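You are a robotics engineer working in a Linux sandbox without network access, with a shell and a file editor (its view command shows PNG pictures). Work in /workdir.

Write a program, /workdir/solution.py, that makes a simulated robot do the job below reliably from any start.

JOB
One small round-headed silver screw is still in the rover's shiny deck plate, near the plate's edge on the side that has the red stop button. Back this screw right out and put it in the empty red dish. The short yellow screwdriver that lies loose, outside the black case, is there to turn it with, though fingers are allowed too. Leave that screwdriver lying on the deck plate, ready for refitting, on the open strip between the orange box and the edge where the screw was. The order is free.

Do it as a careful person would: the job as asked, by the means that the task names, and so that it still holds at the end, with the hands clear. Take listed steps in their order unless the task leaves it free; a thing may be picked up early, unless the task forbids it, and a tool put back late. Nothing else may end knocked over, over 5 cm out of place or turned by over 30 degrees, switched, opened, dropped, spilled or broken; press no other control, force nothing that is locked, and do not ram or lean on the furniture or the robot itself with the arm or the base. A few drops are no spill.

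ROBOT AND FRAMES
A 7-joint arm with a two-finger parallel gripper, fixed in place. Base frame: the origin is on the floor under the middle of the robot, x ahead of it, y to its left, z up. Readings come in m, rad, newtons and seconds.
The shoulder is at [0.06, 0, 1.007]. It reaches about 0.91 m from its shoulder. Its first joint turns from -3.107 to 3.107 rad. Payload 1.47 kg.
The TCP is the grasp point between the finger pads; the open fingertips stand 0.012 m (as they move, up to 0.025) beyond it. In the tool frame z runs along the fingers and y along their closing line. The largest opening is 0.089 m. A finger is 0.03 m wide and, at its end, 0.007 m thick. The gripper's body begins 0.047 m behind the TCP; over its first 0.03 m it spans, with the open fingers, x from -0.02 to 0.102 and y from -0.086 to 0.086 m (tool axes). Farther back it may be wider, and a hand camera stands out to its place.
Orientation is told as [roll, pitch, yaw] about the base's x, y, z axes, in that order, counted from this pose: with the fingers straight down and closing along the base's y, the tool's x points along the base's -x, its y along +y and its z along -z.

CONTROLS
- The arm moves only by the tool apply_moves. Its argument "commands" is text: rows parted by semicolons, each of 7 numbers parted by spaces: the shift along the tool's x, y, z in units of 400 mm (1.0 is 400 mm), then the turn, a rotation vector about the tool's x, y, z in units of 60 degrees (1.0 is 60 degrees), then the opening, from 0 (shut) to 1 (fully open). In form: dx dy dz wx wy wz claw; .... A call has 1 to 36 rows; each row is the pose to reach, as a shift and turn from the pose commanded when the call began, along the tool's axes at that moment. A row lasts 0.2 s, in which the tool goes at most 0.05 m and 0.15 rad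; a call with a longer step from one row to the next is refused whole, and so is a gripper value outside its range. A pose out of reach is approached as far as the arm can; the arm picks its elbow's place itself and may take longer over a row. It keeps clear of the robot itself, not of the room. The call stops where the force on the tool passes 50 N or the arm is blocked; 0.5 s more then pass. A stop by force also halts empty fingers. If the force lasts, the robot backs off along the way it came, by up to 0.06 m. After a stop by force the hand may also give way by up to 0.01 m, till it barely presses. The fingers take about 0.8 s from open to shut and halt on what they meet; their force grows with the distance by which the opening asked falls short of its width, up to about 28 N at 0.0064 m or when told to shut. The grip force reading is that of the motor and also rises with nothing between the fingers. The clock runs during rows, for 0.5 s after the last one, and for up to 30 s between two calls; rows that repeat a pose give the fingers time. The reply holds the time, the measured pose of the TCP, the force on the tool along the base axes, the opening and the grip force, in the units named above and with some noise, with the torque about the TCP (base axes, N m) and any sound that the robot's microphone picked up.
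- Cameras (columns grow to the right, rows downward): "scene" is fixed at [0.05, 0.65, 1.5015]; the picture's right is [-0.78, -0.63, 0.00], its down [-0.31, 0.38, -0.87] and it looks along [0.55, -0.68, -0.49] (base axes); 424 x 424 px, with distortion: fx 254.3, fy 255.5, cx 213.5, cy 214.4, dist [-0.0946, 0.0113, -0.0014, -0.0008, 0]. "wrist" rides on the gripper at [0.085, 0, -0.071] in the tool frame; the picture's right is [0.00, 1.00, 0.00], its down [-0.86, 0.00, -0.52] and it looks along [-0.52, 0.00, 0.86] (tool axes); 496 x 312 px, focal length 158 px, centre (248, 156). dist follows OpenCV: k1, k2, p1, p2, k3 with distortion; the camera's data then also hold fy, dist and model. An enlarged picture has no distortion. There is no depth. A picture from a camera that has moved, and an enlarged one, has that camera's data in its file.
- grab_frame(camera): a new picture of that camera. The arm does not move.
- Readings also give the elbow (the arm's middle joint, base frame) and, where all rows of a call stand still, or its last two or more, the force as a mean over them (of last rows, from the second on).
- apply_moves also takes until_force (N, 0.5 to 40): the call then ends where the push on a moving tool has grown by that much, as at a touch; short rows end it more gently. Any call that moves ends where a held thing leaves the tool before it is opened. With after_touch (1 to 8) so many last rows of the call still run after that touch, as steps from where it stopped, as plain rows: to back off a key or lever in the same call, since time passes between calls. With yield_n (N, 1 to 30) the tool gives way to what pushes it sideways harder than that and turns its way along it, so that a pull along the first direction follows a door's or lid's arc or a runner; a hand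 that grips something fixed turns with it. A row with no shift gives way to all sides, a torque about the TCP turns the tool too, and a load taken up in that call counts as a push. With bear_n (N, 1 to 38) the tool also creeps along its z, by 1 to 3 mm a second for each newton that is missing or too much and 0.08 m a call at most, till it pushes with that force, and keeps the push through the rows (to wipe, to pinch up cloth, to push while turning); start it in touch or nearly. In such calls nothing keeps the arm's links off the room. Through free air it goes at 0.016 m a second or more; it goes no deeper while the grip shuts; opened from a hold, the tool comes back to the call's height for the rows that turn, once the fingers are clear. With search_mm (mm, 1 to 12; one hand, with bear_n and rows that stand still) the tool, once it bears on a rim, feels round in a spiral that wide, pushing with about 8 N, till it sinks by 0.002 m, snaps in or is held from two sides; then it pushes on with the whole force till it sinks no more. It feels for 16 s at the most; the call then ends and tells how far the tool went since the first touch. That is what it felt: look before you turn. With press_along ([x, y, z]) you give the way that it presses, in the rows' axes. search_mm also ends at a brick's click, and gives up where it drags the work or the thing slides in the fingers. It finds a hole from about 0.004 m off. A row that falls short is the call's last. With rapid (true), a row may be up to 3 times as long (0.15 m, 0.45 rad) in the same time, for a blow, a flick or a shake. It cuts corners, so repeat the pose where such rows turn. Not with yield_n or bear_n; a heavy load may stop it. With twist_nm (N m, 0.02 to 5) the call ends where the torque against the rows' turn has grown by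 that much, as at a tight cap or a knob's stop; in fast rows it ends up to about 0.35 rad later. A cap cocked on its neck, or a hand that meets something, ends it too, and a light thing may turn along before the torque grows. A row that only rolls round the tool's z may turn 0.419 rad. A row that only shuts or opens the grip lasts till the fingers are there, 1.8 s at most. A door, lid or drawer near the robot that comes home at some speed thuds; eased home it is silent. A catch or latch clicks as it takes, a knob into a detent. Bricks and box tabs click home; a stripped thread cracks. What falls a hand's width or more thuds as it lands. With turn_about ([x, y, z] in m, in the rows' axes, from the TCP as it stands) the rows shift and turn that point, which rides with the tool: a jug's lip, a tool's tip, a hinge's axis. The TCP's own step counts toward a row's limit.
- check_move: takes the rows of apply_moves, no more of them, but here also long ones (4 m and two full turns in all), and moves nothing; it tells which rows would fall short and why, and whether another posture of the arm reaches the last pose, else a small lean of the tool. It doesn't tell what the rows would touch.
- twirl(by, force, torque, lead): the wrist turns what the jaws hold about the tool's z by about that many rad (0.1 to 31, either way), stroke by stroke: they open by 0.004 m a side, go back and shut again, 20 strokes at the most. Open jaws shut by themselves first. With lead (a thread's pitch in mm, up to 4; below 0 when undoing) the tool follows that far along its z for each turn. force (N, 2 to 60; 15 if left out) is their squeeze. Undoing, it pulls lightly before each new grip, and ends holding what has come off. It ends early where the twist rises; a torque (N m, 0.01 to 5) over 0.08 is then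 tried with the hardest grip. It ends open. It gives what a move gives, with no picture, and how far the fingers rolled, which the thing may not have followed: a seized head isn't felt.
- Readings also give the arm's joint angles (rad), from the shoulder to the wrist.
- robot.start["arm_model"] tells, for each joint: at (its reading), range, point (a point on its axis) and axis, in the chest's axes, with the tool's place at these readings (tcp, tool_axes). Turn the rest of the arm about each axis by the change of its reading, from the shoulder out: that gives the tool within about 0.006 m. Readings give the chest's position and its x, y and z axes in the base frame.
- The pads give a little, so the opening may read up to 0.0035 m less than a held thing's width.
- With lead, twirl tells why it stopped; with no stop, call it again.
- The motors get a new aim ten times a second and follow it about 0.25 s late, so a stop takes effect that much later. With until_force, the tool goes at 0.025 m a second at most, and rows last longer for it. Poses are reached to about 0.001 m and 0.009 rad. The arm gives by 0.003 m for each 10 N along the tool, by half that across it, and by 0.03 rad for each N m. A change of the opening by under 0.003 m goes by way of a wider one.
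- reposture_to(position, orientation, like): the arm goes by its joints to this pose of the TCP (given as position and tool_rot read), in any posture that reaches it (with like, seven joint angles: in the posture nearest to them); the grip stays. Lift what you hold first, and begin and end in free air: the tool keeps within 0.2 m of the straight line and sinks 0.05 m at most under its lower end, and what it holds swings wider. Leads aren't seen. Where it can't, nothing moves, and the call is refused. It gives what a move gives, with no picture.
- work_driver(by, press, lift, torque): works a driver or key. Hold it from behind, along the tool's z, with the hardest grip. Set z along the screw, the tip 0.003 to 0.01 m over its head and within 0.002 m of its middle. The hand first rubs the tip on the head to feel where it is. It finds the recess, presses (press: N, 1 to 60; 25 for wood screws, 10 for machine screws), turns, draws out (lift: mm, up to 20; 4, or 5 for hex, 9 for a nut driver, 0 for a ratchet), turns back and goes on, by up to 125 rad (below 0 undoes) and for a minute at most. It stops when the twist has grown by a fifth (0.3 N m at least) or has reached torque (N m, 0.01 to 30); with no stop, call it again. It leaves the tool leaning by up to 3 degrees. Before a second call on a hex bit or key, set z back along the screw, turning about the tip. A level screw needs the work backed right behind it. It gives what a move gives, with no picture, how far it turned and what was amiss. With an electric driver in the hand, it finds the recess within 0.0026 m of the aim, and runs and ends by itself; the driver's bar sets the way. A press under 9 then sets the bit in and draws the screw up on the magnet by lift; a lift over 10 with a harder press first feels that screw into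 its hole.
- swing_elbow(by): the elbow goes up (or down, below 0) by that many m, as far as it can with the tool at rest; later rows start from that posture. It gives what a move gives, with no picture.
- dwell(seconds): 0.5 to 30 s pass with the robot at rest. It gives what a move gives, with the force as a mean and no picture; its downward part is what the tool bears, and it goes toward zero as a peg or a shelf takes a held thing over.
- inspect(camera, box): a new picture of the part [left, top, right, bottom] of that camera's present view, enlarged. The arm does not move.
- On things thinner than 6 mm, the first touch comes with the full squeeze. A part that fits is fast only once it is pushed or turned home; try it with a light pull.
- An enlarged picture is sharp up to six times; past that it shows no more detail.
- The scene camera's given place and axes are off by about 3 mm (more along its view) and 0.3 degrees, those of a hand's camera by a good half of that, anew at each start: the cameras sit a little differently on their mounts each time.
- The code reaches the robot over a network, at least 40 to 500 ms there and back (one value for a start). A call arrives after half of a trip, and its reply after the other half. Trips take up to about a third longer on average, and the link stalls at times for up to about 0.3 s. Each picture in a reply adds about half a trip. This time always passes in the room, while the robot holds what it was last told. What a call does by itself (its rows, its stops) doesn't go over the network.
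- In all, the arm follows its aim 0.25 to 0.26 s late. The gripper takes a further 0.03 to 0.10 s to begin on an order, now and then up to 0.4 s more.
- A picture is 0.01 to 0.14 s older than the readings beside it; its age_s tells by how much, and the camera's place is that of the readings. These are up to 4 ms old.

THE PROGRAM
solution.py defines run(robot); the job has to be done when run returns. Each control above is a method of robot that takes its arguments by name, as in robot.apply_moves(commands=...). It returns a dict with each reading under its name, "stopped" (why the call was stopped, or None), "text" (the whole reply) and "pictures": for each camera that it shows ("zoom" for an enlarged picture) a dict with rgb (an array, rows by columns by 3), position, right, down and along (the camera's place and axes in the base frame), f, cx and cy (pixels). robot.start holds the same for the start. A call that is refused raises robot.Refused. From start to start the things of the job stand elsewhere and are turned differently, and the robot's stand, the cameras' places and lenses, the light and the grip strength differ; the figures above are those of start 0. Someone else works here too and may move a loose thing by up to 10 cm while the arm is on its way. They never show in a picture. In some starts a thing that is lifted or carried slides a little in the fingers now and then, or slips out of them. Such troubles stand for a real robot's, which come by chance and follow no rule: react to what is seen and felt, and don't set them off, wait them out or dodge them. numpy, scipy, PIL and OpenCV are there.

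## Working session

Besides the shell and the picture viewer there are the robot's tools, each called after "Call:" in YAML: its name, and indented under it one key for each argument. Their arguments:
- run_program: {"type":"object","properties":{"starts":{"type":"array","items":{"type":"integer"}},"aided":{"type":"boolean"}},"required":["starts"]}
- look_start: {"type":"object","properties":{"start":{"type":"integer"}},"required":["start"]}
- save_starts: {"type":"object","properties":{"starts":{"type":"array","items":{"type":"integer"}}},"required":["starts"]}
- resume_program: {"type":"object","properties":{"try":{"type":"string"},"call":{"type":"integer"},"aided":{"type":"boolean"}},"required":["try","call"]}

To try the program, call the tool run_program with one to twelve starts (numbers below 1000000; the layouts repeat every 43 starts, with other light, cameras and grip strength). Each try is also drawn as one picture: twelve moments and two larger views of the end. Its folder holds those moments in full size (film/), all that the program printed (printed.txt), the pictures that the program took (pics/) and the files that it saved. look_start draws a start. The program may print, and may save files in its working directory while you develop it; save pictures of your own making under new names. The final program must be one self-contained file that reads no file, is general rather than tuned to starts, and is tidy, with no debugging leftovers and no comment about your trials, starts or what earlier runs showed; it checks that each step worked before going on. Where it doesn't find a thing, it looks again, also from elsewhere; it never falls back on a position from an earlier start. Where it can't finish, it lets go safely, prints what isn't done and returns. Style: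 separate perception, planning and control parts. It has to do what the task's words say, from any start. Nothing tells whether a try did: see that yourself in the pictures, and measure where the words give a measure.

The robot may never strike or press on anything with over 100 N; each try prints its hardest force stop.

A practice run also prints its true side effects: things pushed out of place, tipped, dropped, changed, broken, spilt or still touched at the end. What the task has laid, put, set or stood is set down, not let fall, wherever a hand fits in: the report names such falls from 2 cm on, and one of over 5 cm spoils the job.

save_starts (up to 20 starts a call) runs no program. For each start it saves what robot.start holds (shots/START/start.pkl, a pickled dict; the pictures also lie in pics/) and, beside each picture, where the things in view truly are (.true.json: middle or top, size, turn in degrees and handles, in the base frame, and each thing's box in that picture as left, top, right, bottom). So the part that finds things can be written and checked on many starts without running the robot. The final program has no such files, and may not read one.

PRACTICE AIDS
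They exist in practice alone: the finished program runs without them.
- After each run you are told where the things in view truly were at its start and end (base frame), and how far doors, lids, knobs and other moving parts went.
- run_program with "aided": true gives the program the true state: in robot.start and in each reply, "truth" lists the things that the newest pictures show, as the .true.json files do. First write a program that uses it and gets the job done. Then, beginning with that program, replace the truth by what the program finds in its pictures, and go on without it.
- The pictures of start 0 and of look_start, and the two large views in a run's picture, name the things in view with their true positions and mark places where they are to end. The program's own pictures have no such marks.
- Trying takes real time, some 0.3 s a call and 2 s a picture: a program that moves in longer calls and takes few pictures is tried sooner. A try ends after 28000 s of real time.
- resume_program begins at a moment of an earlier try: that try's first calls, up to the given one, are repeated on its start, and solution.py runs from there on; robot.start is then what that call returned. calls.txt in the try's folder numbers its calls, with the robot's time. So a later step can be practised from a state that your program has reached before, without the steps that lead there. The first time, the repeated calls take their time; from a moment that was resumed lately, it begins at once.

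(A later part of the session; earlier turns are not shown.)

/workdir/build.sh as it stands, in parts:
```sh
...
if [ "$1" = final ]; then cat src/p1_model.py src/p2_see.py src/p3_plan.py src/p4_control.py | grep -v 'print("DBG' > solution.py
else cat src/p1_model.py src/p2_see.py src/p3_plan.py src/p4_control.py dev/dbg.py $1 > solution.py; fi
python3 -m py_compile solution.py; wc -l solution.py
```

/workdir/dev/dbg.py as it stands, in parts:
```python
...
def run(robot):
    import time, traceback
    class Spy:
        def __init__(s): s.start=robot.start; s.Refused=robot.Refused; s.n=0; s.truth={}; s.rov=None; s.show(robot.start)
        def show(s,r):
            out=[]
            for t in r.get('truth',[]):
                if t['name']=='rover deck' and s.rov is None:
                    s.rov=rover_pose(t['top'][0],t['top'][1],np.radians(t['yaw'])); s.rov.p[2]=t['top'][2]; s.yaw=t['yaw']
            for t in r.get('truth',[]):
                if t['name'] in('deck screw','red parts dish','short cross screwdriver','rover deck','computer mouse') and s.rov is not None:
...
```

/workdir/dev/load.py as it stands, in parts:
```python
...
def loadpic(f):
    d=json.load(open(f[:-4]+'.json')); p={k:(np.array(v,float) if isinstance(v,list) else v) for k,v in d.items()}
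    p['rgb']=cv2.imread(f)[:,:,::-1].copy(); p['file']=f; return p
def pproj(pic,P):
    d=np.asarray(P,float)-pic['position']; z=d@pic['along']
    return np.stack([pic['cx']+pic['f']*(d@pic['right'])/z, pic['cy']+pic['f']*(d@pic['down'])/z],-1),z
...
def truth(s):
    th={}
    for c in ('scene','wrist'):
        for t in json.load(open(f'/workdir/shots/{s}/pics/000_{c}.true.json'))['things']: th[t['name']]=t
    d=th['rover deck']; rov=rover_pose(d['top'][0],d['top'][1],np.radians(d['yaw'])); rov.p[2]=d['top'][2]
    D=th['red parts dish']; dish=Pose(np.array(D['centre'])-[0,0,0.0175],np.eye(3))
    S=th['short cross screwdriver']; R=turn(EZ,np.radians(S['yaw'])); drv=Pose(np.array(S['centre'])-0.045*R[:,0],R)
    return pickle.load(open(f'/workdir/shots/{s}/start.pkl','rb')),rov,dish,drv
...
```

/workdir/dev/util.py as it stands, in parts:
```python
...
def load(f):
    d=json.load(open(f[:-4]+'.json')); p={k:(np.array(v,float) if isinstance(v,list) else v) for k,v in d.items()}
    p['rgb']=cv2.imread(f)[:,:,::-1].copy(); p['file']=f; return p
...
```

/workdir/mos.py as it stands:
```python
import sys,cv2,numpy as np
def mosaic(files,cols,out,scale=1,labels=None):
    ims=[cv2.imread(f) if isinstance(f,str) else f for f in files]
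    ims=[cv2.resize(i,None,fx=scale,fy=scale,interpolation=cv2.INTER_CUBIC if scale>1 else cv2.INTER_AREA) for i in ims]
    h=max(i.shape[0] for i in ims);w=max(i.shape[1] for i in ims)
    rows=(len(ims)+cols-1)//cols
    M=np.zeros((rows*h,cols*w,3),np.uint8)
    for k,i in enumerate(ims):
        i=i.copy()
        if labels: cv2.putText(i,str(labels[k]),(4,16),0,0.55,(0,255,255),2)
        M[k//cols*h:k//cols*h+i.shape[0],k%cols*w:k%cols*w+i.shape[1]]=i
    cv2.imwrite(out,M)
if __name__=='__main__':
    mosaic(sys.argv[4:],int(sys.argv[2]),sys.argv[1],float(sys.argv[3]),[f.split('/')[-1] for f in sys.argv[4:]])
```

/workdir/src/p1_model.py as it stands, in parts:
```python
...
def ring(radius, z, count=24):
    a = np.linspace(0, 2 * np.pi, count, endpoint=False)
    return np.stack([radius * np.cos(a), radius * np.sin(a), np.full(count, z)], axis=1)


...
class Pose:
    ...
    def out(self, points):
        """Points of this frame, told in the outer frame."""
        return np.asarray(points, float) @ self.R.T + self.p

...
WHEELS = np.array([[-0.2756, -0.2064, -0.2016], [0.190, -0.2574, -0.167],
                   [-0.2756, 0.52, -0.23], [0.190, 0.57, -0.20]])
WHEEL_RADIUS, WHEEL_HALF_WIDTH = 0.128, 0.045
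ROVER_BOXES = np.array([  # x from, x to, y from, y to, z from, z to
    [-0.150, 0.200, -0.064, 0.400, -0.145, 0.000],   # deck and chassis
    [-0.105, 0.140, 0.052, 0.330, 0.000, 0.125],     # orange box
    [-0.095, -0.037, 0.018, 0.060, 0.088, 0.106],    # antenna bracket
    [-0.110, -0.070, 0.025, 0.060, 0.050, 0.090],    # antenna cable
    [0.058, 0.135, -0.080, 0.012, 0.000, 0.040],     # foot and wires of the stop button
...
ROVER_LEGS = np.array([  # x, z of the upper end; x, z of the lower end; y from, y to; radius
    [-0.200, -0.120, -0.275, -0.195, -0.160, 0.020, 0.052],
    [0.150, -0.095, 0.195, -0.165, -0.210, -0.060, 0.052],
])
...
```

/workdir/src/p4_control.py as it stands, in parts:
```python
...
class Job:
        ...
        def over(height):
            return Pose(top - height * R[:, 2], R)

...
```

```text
truly, parts that move: red stop button slides from 0 (shut) to 6 (open) mm: 0 at the start, 0 to 0 on the way, 0 at the end; rear port wheel turns from 0 (shut) to 360 (open) degrees: -4.7 at the start, -4.7 to -4.5 on the way, -4.5 at the end; orange box lid turns from 6 (shut) to 118 (open) degrees: 5.8 at the start, 5.8 to 5.8 on the way, 5.8 at the end; black cable loop slides from 0 (shut) to 18 (open) mm: -0 at the start, -0 to -0 on the way, -0 at the end; camera wing knob turns from -90 (shut) to 0 (open) degrees: -0 at the start, -0 to -0 on the way, -0 at the end; camera head turns from 0 (shut) to 50 (open) degrees: -0 at the start, -0 to -0 on the way, -0 at the end; battery isolator knob turns from 0 (shut) to 90 (open) degrees: 90 at the start, 90 to 90 on the way, 90 at the end; front port wheel turns from 0 (shut) to 360 (open) degrees: 2.3 at the start, 2.3 to 2.5 on the way, 2.5 at the end
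1959 -0.2462] q [ 1.35  0.12 -0.78  2.49  0.71  0.4   2.44] F [-0.2, -0.1, -0.1] w 0.0196   
      TRUE short cros [-0.071 -0.236 -0.266] yaw -96 tilt 4
>> lay_driver
  #74 repos t=151.8 [-0.0754 -0.1986 -0.1407] q [ 1.13 -0.19 -0.72  2.42  0.55  0.75  1.55] F [0.1, 0.3, -0.5] w 0.0196 dq 0.01  
      TRUE short cros [-0.048 -0.222 -0.169] yaw -42 tilt 19
  #75 repos t=153.2 [-0.0915 -0.2112 -0.0823] q [ 1.1  -0.35 -0.69  2.38  0.42  0.91  1.08] F [-0.6, -1.1, -0.2] w 0.0196 dq 0.02  
      TRUE short cros [-0.055 -0.209 -0.109] yaw -6 tilt 32
  #76 repos t=155.1 [ 0.0036 -0.1748  0.0505] q [ 0.93 -0.34 -0.61  2.09  0.29  0.96  0.17] F [-0.4, -0.1, 0.0] w 0.0196 dq 0.04  
      TRUE short cros [ 0.032 -0.14   0.053] yaw 34 tilt 52
  #77 repos t=157.4 [-0.0175 -0.1115  0.0755] q [ 1.07 -0.11 -0.6   1.78  0.07  1.08 -1.1 ] F [0.2, -0.6, 0.0] w 0.0196 dq 0.08  
      TRUE short cros [-0.048 -0.078  0.075] yaw 140 tilt 31
  #78 repos t=159.1 [ 0.0074 -0.0433  0.0607] q [ 0.93  0.18 -0.48  1.52 -0.    1.09 -1.84] F [-0.2, 0.5, 0.0] w 0.0196 dq 0.03  
      TRUE short cros [-0.033 -0.038  0.039] yaw -179 tilt 7
  #79 grab_fr
  #80 apply t=161.1 [ 0.0065 -0.0316  0.0423] q [ 0.93  0.22 -0.48  1.52  0.01  1.06 -1.84] F [0.2, -1.3, -0.5] w 0.0196   
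      TRUE short cros [-0.034 -0.026  0.022] yaw -179 tilt 7
  #81 apply t=164.7 [ 0.0078 -0.0311  0.0306] q [ 0.92  0.22 -0.47  1.55  0.01  1.02 -1.83] F [0.8, -0.2, 0.3] w 0.0196  stopped in row 15: the force on the tool changed by as much as was ask 
      TRUE short cros [-0.033 -0.026  0.01 ] yaw -179 tilt 7
DBG laid stopped in row 15: the force on the tool changed by as much as was asked; the commanded pose now lies on the row's line, as far along as the tool got [ 0.0005  0.0003 -0.0001] [ 0.2592  0.2816 -0.9238]
  #82 apply t=165.6 [ 0.0066 -0.0315  0.0312] q [ 0.92  0.22 -0.47  1.55  0.01  1.02 -1.83] F [0.8, -0.2, -0.6] w 0.0196   
      TRUE short cros [-0.033 -0.026  0.011] yaw -179 tilt 7
  #83 apply t=167.2 [ 0.0068 -0.0314  0.0317] q [ 0.92  0.22 -0.47  1.55  0.01  1.03 -1.83] F [0.0, -0.5, 0.5] w 0.0292   
      TRUE short cros [-0.033 -0.022  0.009] yaw -179 tilt 20
  #84 apply t=169.1 [ 0.0009 -0.0384  0.0546] q [ 0.93  0.19 -0.46  1.52 -0.01  1.08 -1.82] F [0.2, 0.0, 0.1] w 0.03   
  #85 grab_fr
>> withdraw
>> look_from [-0.02, -0.16, 0.24] [-0.02, -0.01, 0.0]
  #86 repos t=171.8 [ 0.0317 -0.1365  0.1461] q [ 0.83 -0.16 -0.66  1.76  0.65  1.16 -1.92] F [-0.4, 0.0, -0.2] w 0.03 dq 0.03  
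  #87 inspect

start 15: the program ran to its end; ended at 180 s after 102 calls; force stops 0; side effects: none; picture: runs/015_start15/film.png
truly, at the start (base frame, m): red parts dish middle [0.499, 0.051, 0.767], turned 124.0 degrees; short cross screwdriver middle [0.35, 0.162, 0.76], turned -90.0 degrees; rover deck top [0.666, 0.071, 1.067], turned -89.0 degrees; red stop button middle [0.652, -0.031, 1.137], slid to 0.0 (shut 0.0, open 0.006); rear port wheel middle [0.42, -0.109, 0.878], turned to -3.4 degrees (shut 0.0, open 360.0)
truly, at the end (base frame, m): deck screw middle [0.484, 0.086, 0.758], turned 49.0 degrees; red parts dish middle [0.499, 0.051, 0.767], turned 124.0 degrees; short cross screwdriver middle [0.642, 0.104, 1.078], turned 89.0 degrees; rover deck top [0.666, 0.071, 1.067], turned -89.0 degrees; red stop button middle [0.652, -0.031, 1.137], slid to 0.0 (shut 0.0, open 0.006); helix antenna middle [0.695, 0.122, 1.324], turned -89.0 degrees; black cable loop middle [0.821, 0.104, 1.183], slid to -0.0 (shut 0.0, open 0.018); orange box lid middle [0.838, 0.025, 1.187], turned to 5.8 degrees (shut 6.0, open 118.0); camera wing knob middle [0.78, 0.212, 1.236], turned to -0.0 degrees (shut -90.0, open 0.0); battery pack middle [0.85, 0.015, 1.107], turned -89.0 degrees; camera head middle [0.82, 0.26, 1.228], turned to -0.0 degrees (shut 0.0, open 50.0); rover middle [0.773, 0.091, 1.053], turned -89.0 degrees; whip aerial middle [0.926, 0.185, 1.304], turned -89.0 degrees; helix antenna middle [0.97, 0.134, 1.337], turned -89.0 degrees; rear port wheel middle [0.42, -0.109, 0.878], turned to -3.5 degrees (shut 0.0, open 360.0)
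truly, parts that move: red stop button slides from 0 (shut) to 6 (open) mm: 0 at the start, 0 to 0 on the way, 0 at the end; rear port wheel turns from 0 (shut) to 360 (open) degrees: -3.4 at the start, -3.5 to -3.4 on the way, -3.5 at the end; orange box lid turns from 6 (shut) to 118 (open) degrees: 5.8 at the start, 5.8 to 5.8 on the way, 5.8 at the end; camera wing knob turns from -90 (shut) to 0 (open) degrees: -0 at the start, -0 to -0 on the way, -0 at the end; camera head turns from 0 (shut) to 50 (open) degrees: -0 at the start, -0 to -0 on the way, -0 at the end; battery isolator knob turns from 0 (shut) to 90 (open) degrees: 90 at the start, 90 to 90 on the way, 90 at the end; front port wheel turns from 0 (shut) to 360 (open) degrees: -1.6 at the start, -1.8 to -1.6 on the way, -1.8 at the end; mouse scroll wheel turns from 0 (shut) to 360 (open) degrees: 0 at the start, 0 to 0 on the way, 0 at the end
0544  0.1189] q [-1.03 -0.48  1.2   1.98 -1.37 -0.21 -1.68] F [-0.2, 0.3, -0.6] w 0.0184 dq 0.03  
      TRUE short cros [-0.217 -0.048  0.071] yaw -24 tilt 70
  #88 repos t=162.1 [-0.2092 -0.0268  0.1603] q [-1.   -0.44  1.25  1.92 -1.17  0.17 -1.6 ] F [0.2, 0.5, -1.4] w 0.0184 dq 0.02  
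      TRUE short cros [-0.202 -0.021  0.11 ] yaw -67 tilt 79
  #89 repos t=163.6 [-0.1025 -0.0396  0.1903] q [-0.91 -0.35  1.25  1.78 -0.9   0.84 -1.47] F [0.5, 1.0, -0.9] w 0.0184 dq 0.03  
      TRUE short cros [-0.109 -0.033  0.14 ] yaw -163 tilt 79
  #90 repos t=165.2 [ 0.0146 -0.0442  0.1322] q [-0.92  0.02  1.22  1.57 -0.58  1.25 -1.32] F [-0.3, 0.1, -0.8] w 0.0184 dq 0.04  
      TRUE short cros [-0.019 -0.039  0.094] yaw -179 tilt 54
  #91 repos t=166.2 [ 0.0046 -0.0438  0.1003] q [-0.92  0.26  1.27  1.43 -0.39  1.38 -1.24] F [-0.7, 0.1, 0.0] w 0.0184 dq 0.04  
      TRUE short cros [-0.04  -0.038  0.078] yaw 179 tilt 40
  #92 repos t=167.8 [ 0.0136 -0.0403  0.0577] q [-0.9   0.37  1.23  1.43 -0.34  1.39 -1.24] F [-1.2, -0.1, -0.9] w 0.0184 dq 0.07  
      TRUE short cros [-0.035 -0.036  0.04 ] yaw 178 tilt 34
  #93 grab_fr
  #94 apply t=169.5 [ 0.0133 -0.0288  0.0393] q [-0.84  0.41  1.2   1.44 -0.38  1.36 -1.22] F [-0.3, -0.5, -0.6] w 0.0184   
      TRUE short cros [-0.034 -0.024  0.022] yaw 178 tilt 34
  #95 apply t=173.0 [ 0.0136 -0.0281  0.0273] q [-0.87  0.43  1.22  1.47 -0.4   1.33 -1.21] F [-0.1, 0.3, 0.4] w 0.0184  stopped in row 15: the force on the tool changed by as much as was ask 
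      TRUE short cros [-0.034 -0.024  0.011] yaw 178 tilt 34
DBG laid stopped in row 15: the force on the tool changed by as much as was asked; the commanded pose now lies on the row's line, as far along as the tool got [-0.001   0.0003 -0.0004] [ 0.      0.1392 -0.9903]
  #96 apply t=173.8 [ 0.0137 -0.0283  0.0283] q [-0.87  0.43  1.22  1.47 -0.4   1.33 -1.21] F [0.8, 0.2, -0.1] w 0.0184   
      TRUE short cros [-0.034 -0.024  0.012] yaw 178 tilt 34
  #97 apply t=175.2 [ 0.0136 -0.0283  0.0285] q [-0.87  0.43  1.22  1.47 -0.4   1.33 -1.21] F [-0.2, 0.9, -0.3] w 0.03   
      TRUE short cros [-0.034 -0.023  0.01 ] yaw 178 tilt 25
  #98 apply t=177.7 [ 0.0138 -0.0321  0.0534] q [-0.86  0.41  1.22  1.4  -0.38  1.4  -1.22] F [-0.3, -0.2, 0.4] w 0.03   
  #99 grab_fr
>> withdraw
>> look_from [-0.02, -0.16, 0.24] [-0.02, -0.01, 0.0]
  #100 repos t=180.2 [ 0.0192 -0.0752  0.1856] q [-1.33  0.63  1.95  1.4  -0.55  1.48 -1.95] F [-0.5, -0.2, -0.3] w 0.03 dq 0.00  
  #101 inspect

start 16: the program ran to its end; ended at 171 s after 96 calls; force stops 0; side effects: none; picture: runs/015_start16/film.png
truly, at the start (base frame, m): deck screw middle [0.153, -0.566, 1.073], turned -180.0 degrees; red parts dish middle [0.114, -0.409, 0.767], turned -118.0 degrees; short cross screwdriver middle [0.162, -0.3, 0.76], turned 180.0 degrees; rover deck top [0.081, -0.616, 1.068], turned -180.0 degrees; helix antenna middle [0.132, -0.645, 1.324], turned -180.0 degrees; rear port wheel middle [-0.098, -0.369, 0.878], turned to -4.7 degrees (shut 0.0, open 360.0)
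truly, at the end (base frame, m): red parts dish middle [0.114, -0.409, 0.767], turned -118.0 degrees; short cross screwdriver middle [0.113, -0.596, 1.078], turned 0.0 degrees; rover deck top [0.081, -0.616, 1.068], turned -180.0 degrees; red stop button middle [-0.021, -0.602, 1.138], slid to 0.0 (shut 0.0, open 0.006); helix antenna middle [0.133, -0.645, 1.324], turned -180.0 degrees; black cable loop middle [0.114, -0.772, 1.184], slid to -0.0 (shut 0.0, open 0.018); orange box lid middle [0.035, -0.788, 1.187], turned to 5.8 degrees (shut 6.0, open 118.0); battery pack middle [0.024, -0.8, 1.108], turned -180.0 degrees; rover middle [0.101, -0.723, 1.053], turned -180.0 degrees; camera head middle [0.27, -0.771, 1.228], turned to -0.0 degrees (shut 0.0, open 50.0); rear port wheel middle [-0.097, -0.369, 0.878], turned to -4.5 degrees (shut 0.0, open 360.0); whip aerial middle [0.195, -0.876, 1.304], turned -180.0 degrees
truly, parts that move: rear port wheel turns from 0 (shut) to 360 (open) degrees: -4.7 at the start, -4.7 to -4.5 on the way, -4.5 at the end; orange box lid turns from 6 (shut) to 118 (open) degrees: 5.8 at the start, 5.8 to 5.8 on the way, 5.8 at the end; camera head turns from 0 (shut) to 50 (open) degrees: -0 at the start, -0 to -0 on the way, -0 at the end; red stop button slides from 0 (shut) to 6 (open) mm: 0 at the start, 0 to 0 on the way, 0 at the end; battery isolator knob turns from 0 (shut) to 90 (open) degrees: 90 at the start, 90 to 90 on the way, 90 at the end; front port wheel turns from 0 (shut) to 360 (open) degrees: 2.3 at the start, 2.3 to 2.5 on the way, 2.5 at the end; black cable loop slides from 0 (shut) to 18 (open) mm: -0 at the start, -0 to -0 on the way, -0 at the end
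sture_to it found no way there; nothing moved [-1.5  -0.26 -0.01  2.11 -1.44  0.2  -1.51]
  #81 repos t=153.0 [-0.0973 -0.0884  0.0843] q [-1.43 -0.31 -0.09  2.25 -1.74 -0.05 -1.55] F [-0.2, -0.5, -2.2] w 0.0201 dq 0.05  
      TRUE short cros [-0.088 -0.099  0.038] yaw -74 tilt 54
  #82 repos t=154.2 [-0.0486 -0.0387  0.1422] q [-1.43 -0.26 -0.07  2.11 -1.45  0.21 -1.5 ] F [-0.5, -0.7, -1.3] w 0.0201 dq 0.06  
      TRUE short cros [-0.053 -0.047  0.096] yaw -113 tilt 57
  #83 repos t=155.8 [ 0.0342 -0.0215  0.1668] q [-1.53 -0.15  0.05  1.86 -0.84  0.71 -1.43] F [0.4, 0.1, -1.0] w 0.0201 dq 0.01  
      TRUE short cros [ 0.005 -0.021  0.129] yaw -163 tilt 46
  #84 repos t=157.2 [ 0.0008 -0.0453  0.1032] q [-1.48  0.01  0.04  1.61 -0.32  1.14 -1.36] F [0.5, -0.4, -0.3] w 0.0201 dq 0.07  
      TRUE short cros [-0.042 -0.041  0.082] yaw -177 tilt 24
  #85 repos t=158.1 [ 0.011  -0.0408  0.0597] q [-1.49  0.09  0.01  1.6  -0.25  1.17 -1.36] F [0.1, 0.2, -0.5] w 0.0201 dq 0.09  
      TRUE short cros [-0.033 -0.035  0.041] yaw -180 tilt 19
  #86 grab_fr
      TRUE short cros [-0.033 -0.036  0.039] yaw -180 tilt 19
  #87 apply t=160.0 [ 0.0109 -0.0283  0.0404] q [-1.48  0.13  0.    1.6  -0.25  1.13 -1.35] F [0.8, -0.1, -0.2] w 0.0201   
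      TRUE short cros [-0.033 -0.023  0.022] yaw -180 tilt 19
  #88 apply t=163.4 [ 0.0111 -0.0297  0.0305] q [-1.48  0.13  0.    1.62 -0.25  1.11 -1.35] F [0.2, 0.4, 0.4] w 0.0201  stopped in row 14: the force on the tool changed by as much as was ask 
      TRUE short cros [-0.033 -0.024  0.012] yaw -180 tilt 19
DBG laid stopped in row 14: the force on the tool changed by as much as was asked; the commanded pose now lies on the row's line, as far along as the tool got [ 0.0003 -0.0004  0.0017] [ 0.2609  0.2661 -0.928 ]
  #89 apply t=164.3 [ 0.0111 -0.0298  0.031 ] q [-1.48  0.13  0.    1.62 -0.25  1.11 -1.35] F [-0.8, 0.2, -0.3] w 0.0201   
      TRUE short cros [-0.033 -0.024  0.013] yaw -180 tilt 19
  #90 apply t=165.7 [ 0.0112 -0.0294  0.0318] q [-1.48  0.13  0.    1.62 -0.25  1.11 -1.35] F [0.2, -0.7, 1.5] w 0.0297   
      TRUE short cros [-0.033 -0.02   0.009] yaw -180 tilt 20
  #91 apply t=167.5 [ 0.0037 -0.0363  0.0551] q [-1.47  0.11  0.    1.57 -0.24  1.18 -1.35] F [0.0, 0.7, -0.3] w 0.0297   
  #92 grab_fr
>> withdraw
>> look_from [-0.02, -0.16, 0.24] [-0.02, -0.01, 0.0]
  #93 repos t=170.4 [ 0.0399 -0.1154  0.1585] q [-1.37 -0.33 -0.36  1.9   0.39  1.02 -1.83] F [-1.0, 0.4, -0.7] w 0.0297 dq 0.05  
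  #94 inspect

start 17: the program ran to its end; ended at 187 s after 82 calls; force stops 0; side effects: none; picture: runs/015_start17/film.png
truly, at the start (base frame, m): red parts dish middle [0.471, 0.044, 0.767], turned 108.0 degrees; short cross screwdriver middle [0.457, 0.212, 0.76], turned 10.0 degrees; rover deck top [0.666, 0.081, 1.068], turned -90.0 degrees; helix antenna middle [0.695, 0.132, 1.324], turned -90.0 degrees; red stop button middle [0.652, -0.021, 1.138], slid to 0.0 (shut 0.0, open 0.006); front port wheel middle [0.469, 0.37, 0.878], turned to 2.3 degrees (shut 0.0, open 360.0); camera wing knob middle [0.781, 0.221, 1.236], turned to -0.0 degrees (shut -90.0, open 0.0)
truly, at the end (base frame, m): red parts dish middle [0.471, 0.044, 0.767], turned 108.0 degrees; short cross screwdriver middle [0.64, 0.116, 1.078], turned 90.0 degrees; rover deck top [0.666, 0.082, 1.068], turned -90.0 degrees; red stop button middle [0.652, -0.02, 1.138], slid to 0.0 (shut 0.0, open 0.006); helix antenna middle [0.695, 0.133, 1.324], turned -90.0 degrees; black cable loop middle [0.822, 0.115, 1.184], slid to -0.0 (shut 0.0, open 0.018); orange box lid middle [0.838, 0.035, 1.187], turned to 5.8 degrees (shut 6.0, open 118.0); camera wing knob middle [0.781, 0.222, 1.236], turned to -0.0 degrees (shut -90.0, open 0.0); battery pack middle [0.85, 0.025, 1.108], turned -90.0 degrees; rover middle [0.773, 0.101, 1.053], turned -90.0 degrees; camera head middle [0.821, 0.27, 1.228], turned to -0.0 degrees (shut 0.0, open 50.0); whip aerial middle [0.926, 0.195, 1.304], turned -90.0 degrees; rear port wheel middle [0.419, -0.097, 0.878], turned to -4.4 degrees (shut 0.0, open 360.0); helix antenna middle [0.97, 0.143, 1.337], turned -90.0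 degrees
truly, parts that move: red stop button slides from 0 (shut) to 6 (open) mm: 0 at the start, 0 to 0 on the way, 0 at the end; front port wheel turns from 0 (shut) to 360 (open) degrees: 2.3 at the start, 2.3 to 2.6 on the way, 2.6 at the end; camera wing knob turns from -90 (shut) to 0 (open) degrees: -0 at the start, -0 to -0 on the way, -0 at the end; orange box lid turns from 6 (shut) to 118 (open) degrees: 5.8 at the start, 5.8 to 5.8 on the way, 5.8 at the end; black cable loop slides from 0 (shut) to 18 (open) mm: -0 at the start, -0 to -0 on the way, -0 at the end; camera head turns from 0 (shut) to 50 (open) degrees: -0 at the start, -0 to -0 on the way, -0 at the end; rear port wheel turns from 0 (shut) to 360 (open) degrees: -4.7 at the start, -4.7 to -4.4 on the way, -4.4 at the end; battery isolator knob turns from 0 (shut) to 90 (open) degrees: 90 at the start, 90 to 90 on the way, 90 at the end
.39  0.47 -0.03] F [-0.3, 0.8, -0.6] w 0.0197   
      TRUE short cros [-0.109 -0.22  -0.308] yaw 100 tilt 1
DBG picked 0.0197 [0.0031 0.     0.0199]
  #69 apply t=157.6 [-0.0967 -0.2647 -0.2449] q [ 0.68  0.01 -0.22  2.52  0.28  0.58  0.06] F [0.3, -0.7, -0.7] w 0.0197   
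      TRUE short cros [-0.107 -0.219 -0.268] yaw 100 tilt 1
>> lay_driver
  #70 repos t=166.2 [-0.0542 -0.2696 -0.1238] q [ 0.65 -0.38 -0.35  2.52  0.11  0.91 -0.16] F [0.3, -0.4, -1.3] w 0.0197 dq 0.01  
      TRUE short cros [-0.076 -0.226 -0.142] yaw 114 tilt 6
  #71 repos t=167.4 [-0.0693 -0.2542 -0.0582] q [ 0.66 -0.49 -0.32  2.45  0.08  0.95 -0.24] F [0.1, 0.4, -1.8] w 0.0197 dq 0.01  
      TRUE short cros [-0.098 -0.212 -0.069] yaw 120 tilt 15
  #72 repos t=169.4 [ 0.0773 -0.211   0.1706] q [ 0.68 -0.6  -0.45  1.89 -0.28  1.41 -0.95] F [-0.4, 0.5, -0.4] w 0.0197 dq 0.02  
      TRUE short cros [ 0.032 -0.187  0.158] yaw 160 tilt 31
  #73 repos t=171.4 [ 0.0133 -0.0385  0.06  ] q [ 0.31  0.2  -0.26  1.4   0.12  1.39 -1.52] F [0.5, -0.2, -1.6] w 0.0197 dq 0.01  
      TRUE short cros [-0.036 -0.035  0.04 ] yaw -180 tilt 20
  #74 grab_fr
      TRUE short cros [-0.035 -0.036  0.04 ] yaw -180 tilt 20
  #75 apply t=173.9 [ 0.0142 -0.0269  0.0417] q [ 0.3   0.24 -0.26  1.4   0.13  1.35 -1.52] F [0.0, 0.0, -0.2] w 0.0197   
      TRUE short cros [-0.035 -0.024  0.022] yaw -180 tilt 20
  #76 apply t=177.8 [ 0.0135 -0.0269  0.0291] q [ 0.31  0.23 -0.26  1.44  0.12  1.31 -1.52] F [-0.4, -0.2, 0.4] w 0.0197  stopped in row 15: the force on the tool changed by as much as was ask 
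      TRUE short cros [-0.035 -0.025  0.01 ] yaw -180 tilt 20
DBG laid stopped in row 15: the force on the tool changed by as much as was asked; the commanded pose now lies on the row's line, as far along as the tool got [ 0.0001  0.0002 -0.0006] [-0.0004  0.1239 -0.9923]
  #77 apply t=178.9 [ 0.0137 -0.0268  0.0295] q [ 0.31  0.23 -0.26  1.44  0.12  1.31 -1.52] F [0.0, -0.3, -0.5] w 0.0197   
  #78 apply t=180.7 [ 0.0136 -0.0268  0.0296] q [ 0.31  0.23 -0.26  1.44  0.12  1.31 -1.52] F [-0.1, 0.2, 0.0] w 0.0306   
      TRUE short cros [-0.036 -0.026  0.009] yaw -180 tilt 25
  #79 apply t=182.8 [ 0.0136 -0.0298  0.0551] q [ 0.3   0.23 -0.26  1.37  0.12  1.38 -1.52] F [0.3, -0.1, -0.1] w 0.0306   
  #80 grab_fr
>> withdraw
>> look_from [-0.02, -0.16, 0.24] [-0.02, -0.01, 0.0]
  #81 repos t=185.9 [ 0.0356 -0.0917  0.1731] q [ 0.3  -0.21 -0.34  1.69  0.31  1.19 -2.1 ] F [0.0, 0.4, -0.2] w 0.0306 dq 0.02  
  #82 inspect

start 18: the program ran to its end; ended at 162 s after 82 calls; force stops 0; side effects: none; picture: runs/015_start18/film.png
truly, at the start (base frame, m): red parts dish middle [0.459, 0.078, 0.767], turned 162.0 degrees; short cross screwdriver middle [0.275, 0.138, 0.76], turned 95.0 degrees; rover deck top [0.616, 0.031, 1.068], turned -90.0 degrees; helix antenna middle [0.645, 0.082, 1.324], turned -90.0 degrees; front port wheel middle [0.419, 0.32, 0.878], turned to 2.1 degrees (shut 0.0, open 360.0); camera head middle [0.771, 0.219, 1.228], turned to -0.0 degrees (shut 0.0, open 50.0); black cable loop middle [0.772, 0.063, 1.184], slid to -0.0 (shut 0.0, open 0.018)
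truly, at the end (base frame, m): deck screw middle [0.421, 0.079, 0.758], turned -107.0 degrees; red parts dish middle [0.459, 0.078, 0.767], turned 162.0 degrees; short cross screwdriver middle [0.589, 0.065, 1.078], turned 90.0 degrees; rover deck top [0.616, 0.032, 1.068], turned -90.0 degrees; red stop button middle [0.602, -0.071, 1.138], slid to 0.0 (shut 0.0, open 0.006); helix antenna middle [0.645, 0.083, 1.324], turned -90.0 degrees; black cable loop middle [0.772, 0.064, 1.184], slid to -0.0 (shut 0.0, open 0.018); orange box lid middle [0.788, -0.015, 1.187], turned to 5.8 degrees (shut 6.0, open 118.0); camera wing knob middle [0.731, 0.172, 1.236], turned to -0.0 degrees (shut -90.0, open 0.0); battery pack middle [0.8, -0.026, 1.108], turned -90.0 degrees; rover middle [0.723, 0.051, 1.053], turned -90.0 degrees; camera head middle [0.771, 0.22, 1.228], turned to -0.0 degrees (shut 0.0, open 50.0); whip aerial middle [0.876, 0.145, 1.304], turned -90.0 degrees; rear port wheel middle [0.369, -0.147, 0.878], turned to -4.5 degrees (shut 0.0, open 360.0); helix antenna middle [0.92, 0.092, 1.337], turned -90.0 degrees
truly, parts that move: front port wheel turns from 0 (shut) to 360 (open) degrees: 2.1 at the start, 2.1 to 2.4 on the way, 2.4 at the end; camera head turns from 0 (shut) to 50 (open) degrees: -0 at the start, -0 to -0 on the way, -0 at the end; black cable loop slides from 0 (shut) to 18 (open) mm: -0 at the start, -0 to -0 on the way, -0 at the end; orange box lid turns from 6 (shut) to 118 (open) degrees: 5.8 at the start, 5.8 to 5.8 on the way, 5.8 at the end; rear port wheel turns from 0 (shut) to 360 (open) degrees: -4.8 at the start, -4.8 to -4.5 on the way, -4.5 at the end; red stop button slides from 0 (shut) to 6 (open) mm: 0 at the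 start, 0 to 0 on the way, 0 at the end; battery isolator knob turns from 0 (shut) to 90 (open) degrees: 90 at the start, 90 to 90 on the way, 90 at the end; camera wing knob turns from -90 (shut) to 0 (open) degrees: -0 at the start, -0 to -0 on the way, -0 at the end
   1.01 -0.6 ] F [-0.3, -0.3, 0.6] w 0.0195   
      TRUE short cros [-0.086 -0.354 -0.301] yaw -174 tilt 3
DBG picked 0.0195 [0.0029 0.     0.02  ]
  #69 apply t=138.5 [-0.0423 -0.341  -0.2379] q [ 1.44 -0.94 -1.2   2.82 -0.88  1.17 -0.63] F [1.2, -0.9, -0.6] w 0.0195   
      TRUE short cros [-0.089 -0.349 -0.261] yaw -174 tilt 3
>> lay_driver
  #70 repos t=144.8 [-0.0201 -0.2383 -0.0751] q [ 1.54 -0.88 -0.98  2.3  -0.67  1.61 -0.92] F [-0.3, -0.5, -0.5] w 0.0195 dq 0.02  
      TRUE short cros [-0.064 -0.252 -0.101] yaw -168 tilt 5
  #71 repos t=146.2 [-0.0391 -0.1312  0.0459] q [ 1.66 -0.77 -1.01  1.87 -0.64  1.59 -1.  ] F [0.7, 0.1, -0.1] w 0.0195 dq 0.05  
      TRUE short cros [-0.087 -0.136  0.025] yaw -172 tilt 18
  #72 repos t=147.4 [ 0.0005 -0.0465  0.0975] q [ 1.8  -0.7  -1.19  1.57 -0.69  1.56 -1.04] F [0.0, 0.0, -0.7] w 0.0195 dq 0.04  
      TRUE short cros [-0.049 -0.043  0.08 ] yaw -179 tilt 25
  #73 repos t=148.5 [ 0.0133 -0.0393  0.0597] q [ 1.84 -0.7  -1.29  1.6  -0.7   1.55 -1.05] F [0.2, 0.3, -0.3] w 0.0195 dq 0.05  
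      TRUE short cros [-0.035 -0.036  0.04 ] yaw -180 tilt 21
  #74 grab_fr
  #75 apply t=150.6 [ 0.0136 -0.0278  0.0416] q [ 1.89 -0.73 -1.33  1.61 -0.74  1.52 -1.04] F [0.3, 0.2, -0.9] w 0.0195   
      TRUE short cros [-0.035 -0.024  0.022] yaw -180 tilt 21
  #76 apply t=154.3 [ 0.0135 -0.0279  0.0288] q [ 1.88 -0.74 -1.34  1.65 -0.75  1.49 -1.03] F [0.5, -1.6, 0.0] w 0.0195  stopped in row 15: the force on the tool changed by as much as was ask 
      TRUE short cros [-0.035 -0.025  0.009] yaw -180 tilt 22
DBG laid stopped in row 15: the force on the tool changed by as much as was asked; the commanded pose now lies on the row's line, as far along as the tool got [-0.0001 -0.0006 -0.0012] [-0.0029  0.1269 -0.9919]
  #77 apply t=155.3 [ 0.0137 -0.0279  0.0306] q [ 1.88 -0.74 -1.34  1.64 -0.74  1.49 -1.03] F [-0.7, 0.1, -0.6] w 0.0195   
      TRUE short cros [-0.035 -0.025  0.011] yaw -180 tilt 22
  #78 apply t=156.8 [ 0.0137 -0.0279  0.0307] q [ 1.88 -0.74 -1.34  1.64 -0.74  1.49 -1.03] F [0.5, -0.2, -0.4] w 0.0304   
      TRUE short cros [-0.035 -0.027  0.009] yaw -180 tilt 25
  #79 apply t=158.7 [ 0.0138 -0.0304  0.0551] q [ 1.88 -0.71 -1.32  1.58 -0.72  1.54 -1.05] F [0.5, 0.3, 0.1] w 0.0304   
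  #80 grab_fr
>> withdraw
>> look_from [-0.02, -0.16, 0.24] [-0.02, -0.01, 0.0]
  #81 repos t=161.5 [ 0.0349 -0.0907  0.1739] q [ 1.22 -0.72 -0.88  1.77 -0.38  1.3  -1.73] F [-0.2, 0.7, 0.1] w 0.0304 dq 0.43  
  #82 inspect
```

```bash
cd /workdir; python3 - <<'E'
s=open('dev/dbg.py').read()
s=s.replace("    import time, traceback\n","""    import time, traceback, builtins
    global print
    logf=open('log.txt','w')
    def print(*a,**k):
        builtins.print(*a,file=logf,flush=True,**k)
        t=str(a[0]) if a else ''
        if not t.startswith(('  ','>>','<<','DBG')): builtins.print(*a,**k)
""")
open('dev/dbg.py','w').write(s)
E
cat > dev/over.py <<'E'
def wire():
    L=[]
    for B in ROVER_BOXES:
        c=[np.array([B[i],B[2+j],B[4+k]]) for i in(0,1) for j in(0,1) for k in(0,1)]
        L+=[(np.linspace(c[a],c[b],12),(0,255,0)) for a in range(8) for b in range(a) if bin(a^b).count('1')==1]
    for w in WHEELS:
        for z in(-1,1):
            r=ring(WHEEL_RADIUS,z*WHEEL_HALF_WIDTH,36)[:,[0,2,1]]+w; L.append((np.r_[r,r[:1]],(255,255,0)))
    for g in ROVER_LEGS:
        for y in g[4:6]:
            for k in(0,2):
                r=ring(g[6],0,24)[:,[0,2,1]]+[g[k],y,g[k+1]]; L.append((np.r_[r,r[:1]],(255,0,255)))
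    return L
def overlay(pic,rov,scale=2):
    im=cv2.resize(((pic['rgb'][:,:,::-1]/255.)**0.6*255).astype(np.uint8),None,fx=scale,fy=scale,interpolation=cv2.INTER_CUBIC)
    for P,c in wire():
        px,z=pproj(pic,rov.out(P)); px=(px+0.5)*scale
        for a,b,za,zb in zip(px,px[1:],z,z[1:]):
            if min(za,zb)>0.02 and max(abs(a).max(),abs(b).max())<5000: cv2.line(im,tuple(a.astype(int)),tuple(b.astype(int)),c,1,cv2.LINE_AA)
    return im
E
cat > tmp/o.py <<'E'
exec(open('dev/load.py').read()); exec(open('dev/over.py').read())
st,rov,dish,drv=truth(3)
f=sorted(glob.glob('runs/015_start3/pics/*wrist.png'))[-2:]
mosaic([overlay(loadpic(x),rov) for x in f],1,'tmp/m.png')
E
python3 tmp/o.py; grep -n "TRUE short" runs/015_start0/printed.txt | head; grep -c . runs/015_start0/printed.txt; grep -h "DBG drop" runs/015*/printed.txt; grep -A4 -h "DBG drop" runs/015*/printed.txt | grep TRUE
```

```text
139:      TRUE short cros [-0.03  -0.202 -0.304] yaw 17 tilt 67
155
DBG drop (np.float64(0.0023343778908172077), np.float64(0.021566293509324378)) None
DBG drop (np.float64(0.0007708910008932798), np.float64(0.014137404852641703)) None
DBG drop (np.float64(0.0009532308777363321), np.float64(0.01378199985860962)) None
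DBG drop (np.float64(0.0005791045920385383), np.float64(0.013127879580581373)) None
DBG drop (np.float64(0.0010928787383366677), np.float64(0.013596012582565601)) None
DBG drop (np.float64(0.014501535420978054), np.float64(0.040263897071283083)) None
DBG drop (np.float64(0.00015391251171571808), np.float64(0.013664395787064135)) None
DBG drop (np.float64(0.0010645997167955232), np.float64(0.012771015309824055)) None
DBG drop (np.float64(0.0009993451299056162), np.float64(0.012749482488196743)) None
DBG drop (np.float64(0.0020483674488327723), np.float64(0.013230373359036766)) None
DBG drop (np.float64(0.001492766564980684), np.float64(0.013526884113951313)) None
      TRUE deck screw [ 0.055 -0.104 -0.3  ] yaw -45 tilt 90
      TRUE deck screw [ 0.003 -0.194 -0.302] yaw 138 tilt 90
      TRUE deck screw [-0.027 -0.205 -0.298] yaw -57 tilt 180
      TRUE deck screw [ 0.04  -0.204 -0.293] yaw 150 tilt 180
      TRUE deck screw [-0.027 -0.207 -0.305] yaw -17 tilt 90
      TRUE deck screw [ 0.03  -0.104 -0.296] yaw 94 tilt 178
      TRUE deck screw [-0.035 -0.174 -0.306] yaw -180 tilt 90
      TRUE deck screw [ 0.02  -0.11  -0.295] yaw -120 tilt 178
      TRUE deck screw [-0.032 -0.201 -0.298] yaw 97 tilt 0
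      TRUE deck screw [-0.036 -0.169 -0.3  ] yaw -33 tilt 177
      TRUE deck screw [-0.036 -0.168 -0.3  ] yaw -33 tilt 180
      TRUE deck screw [ 0.044 -0.217 -0.299] yaw 63 tilt 90
```

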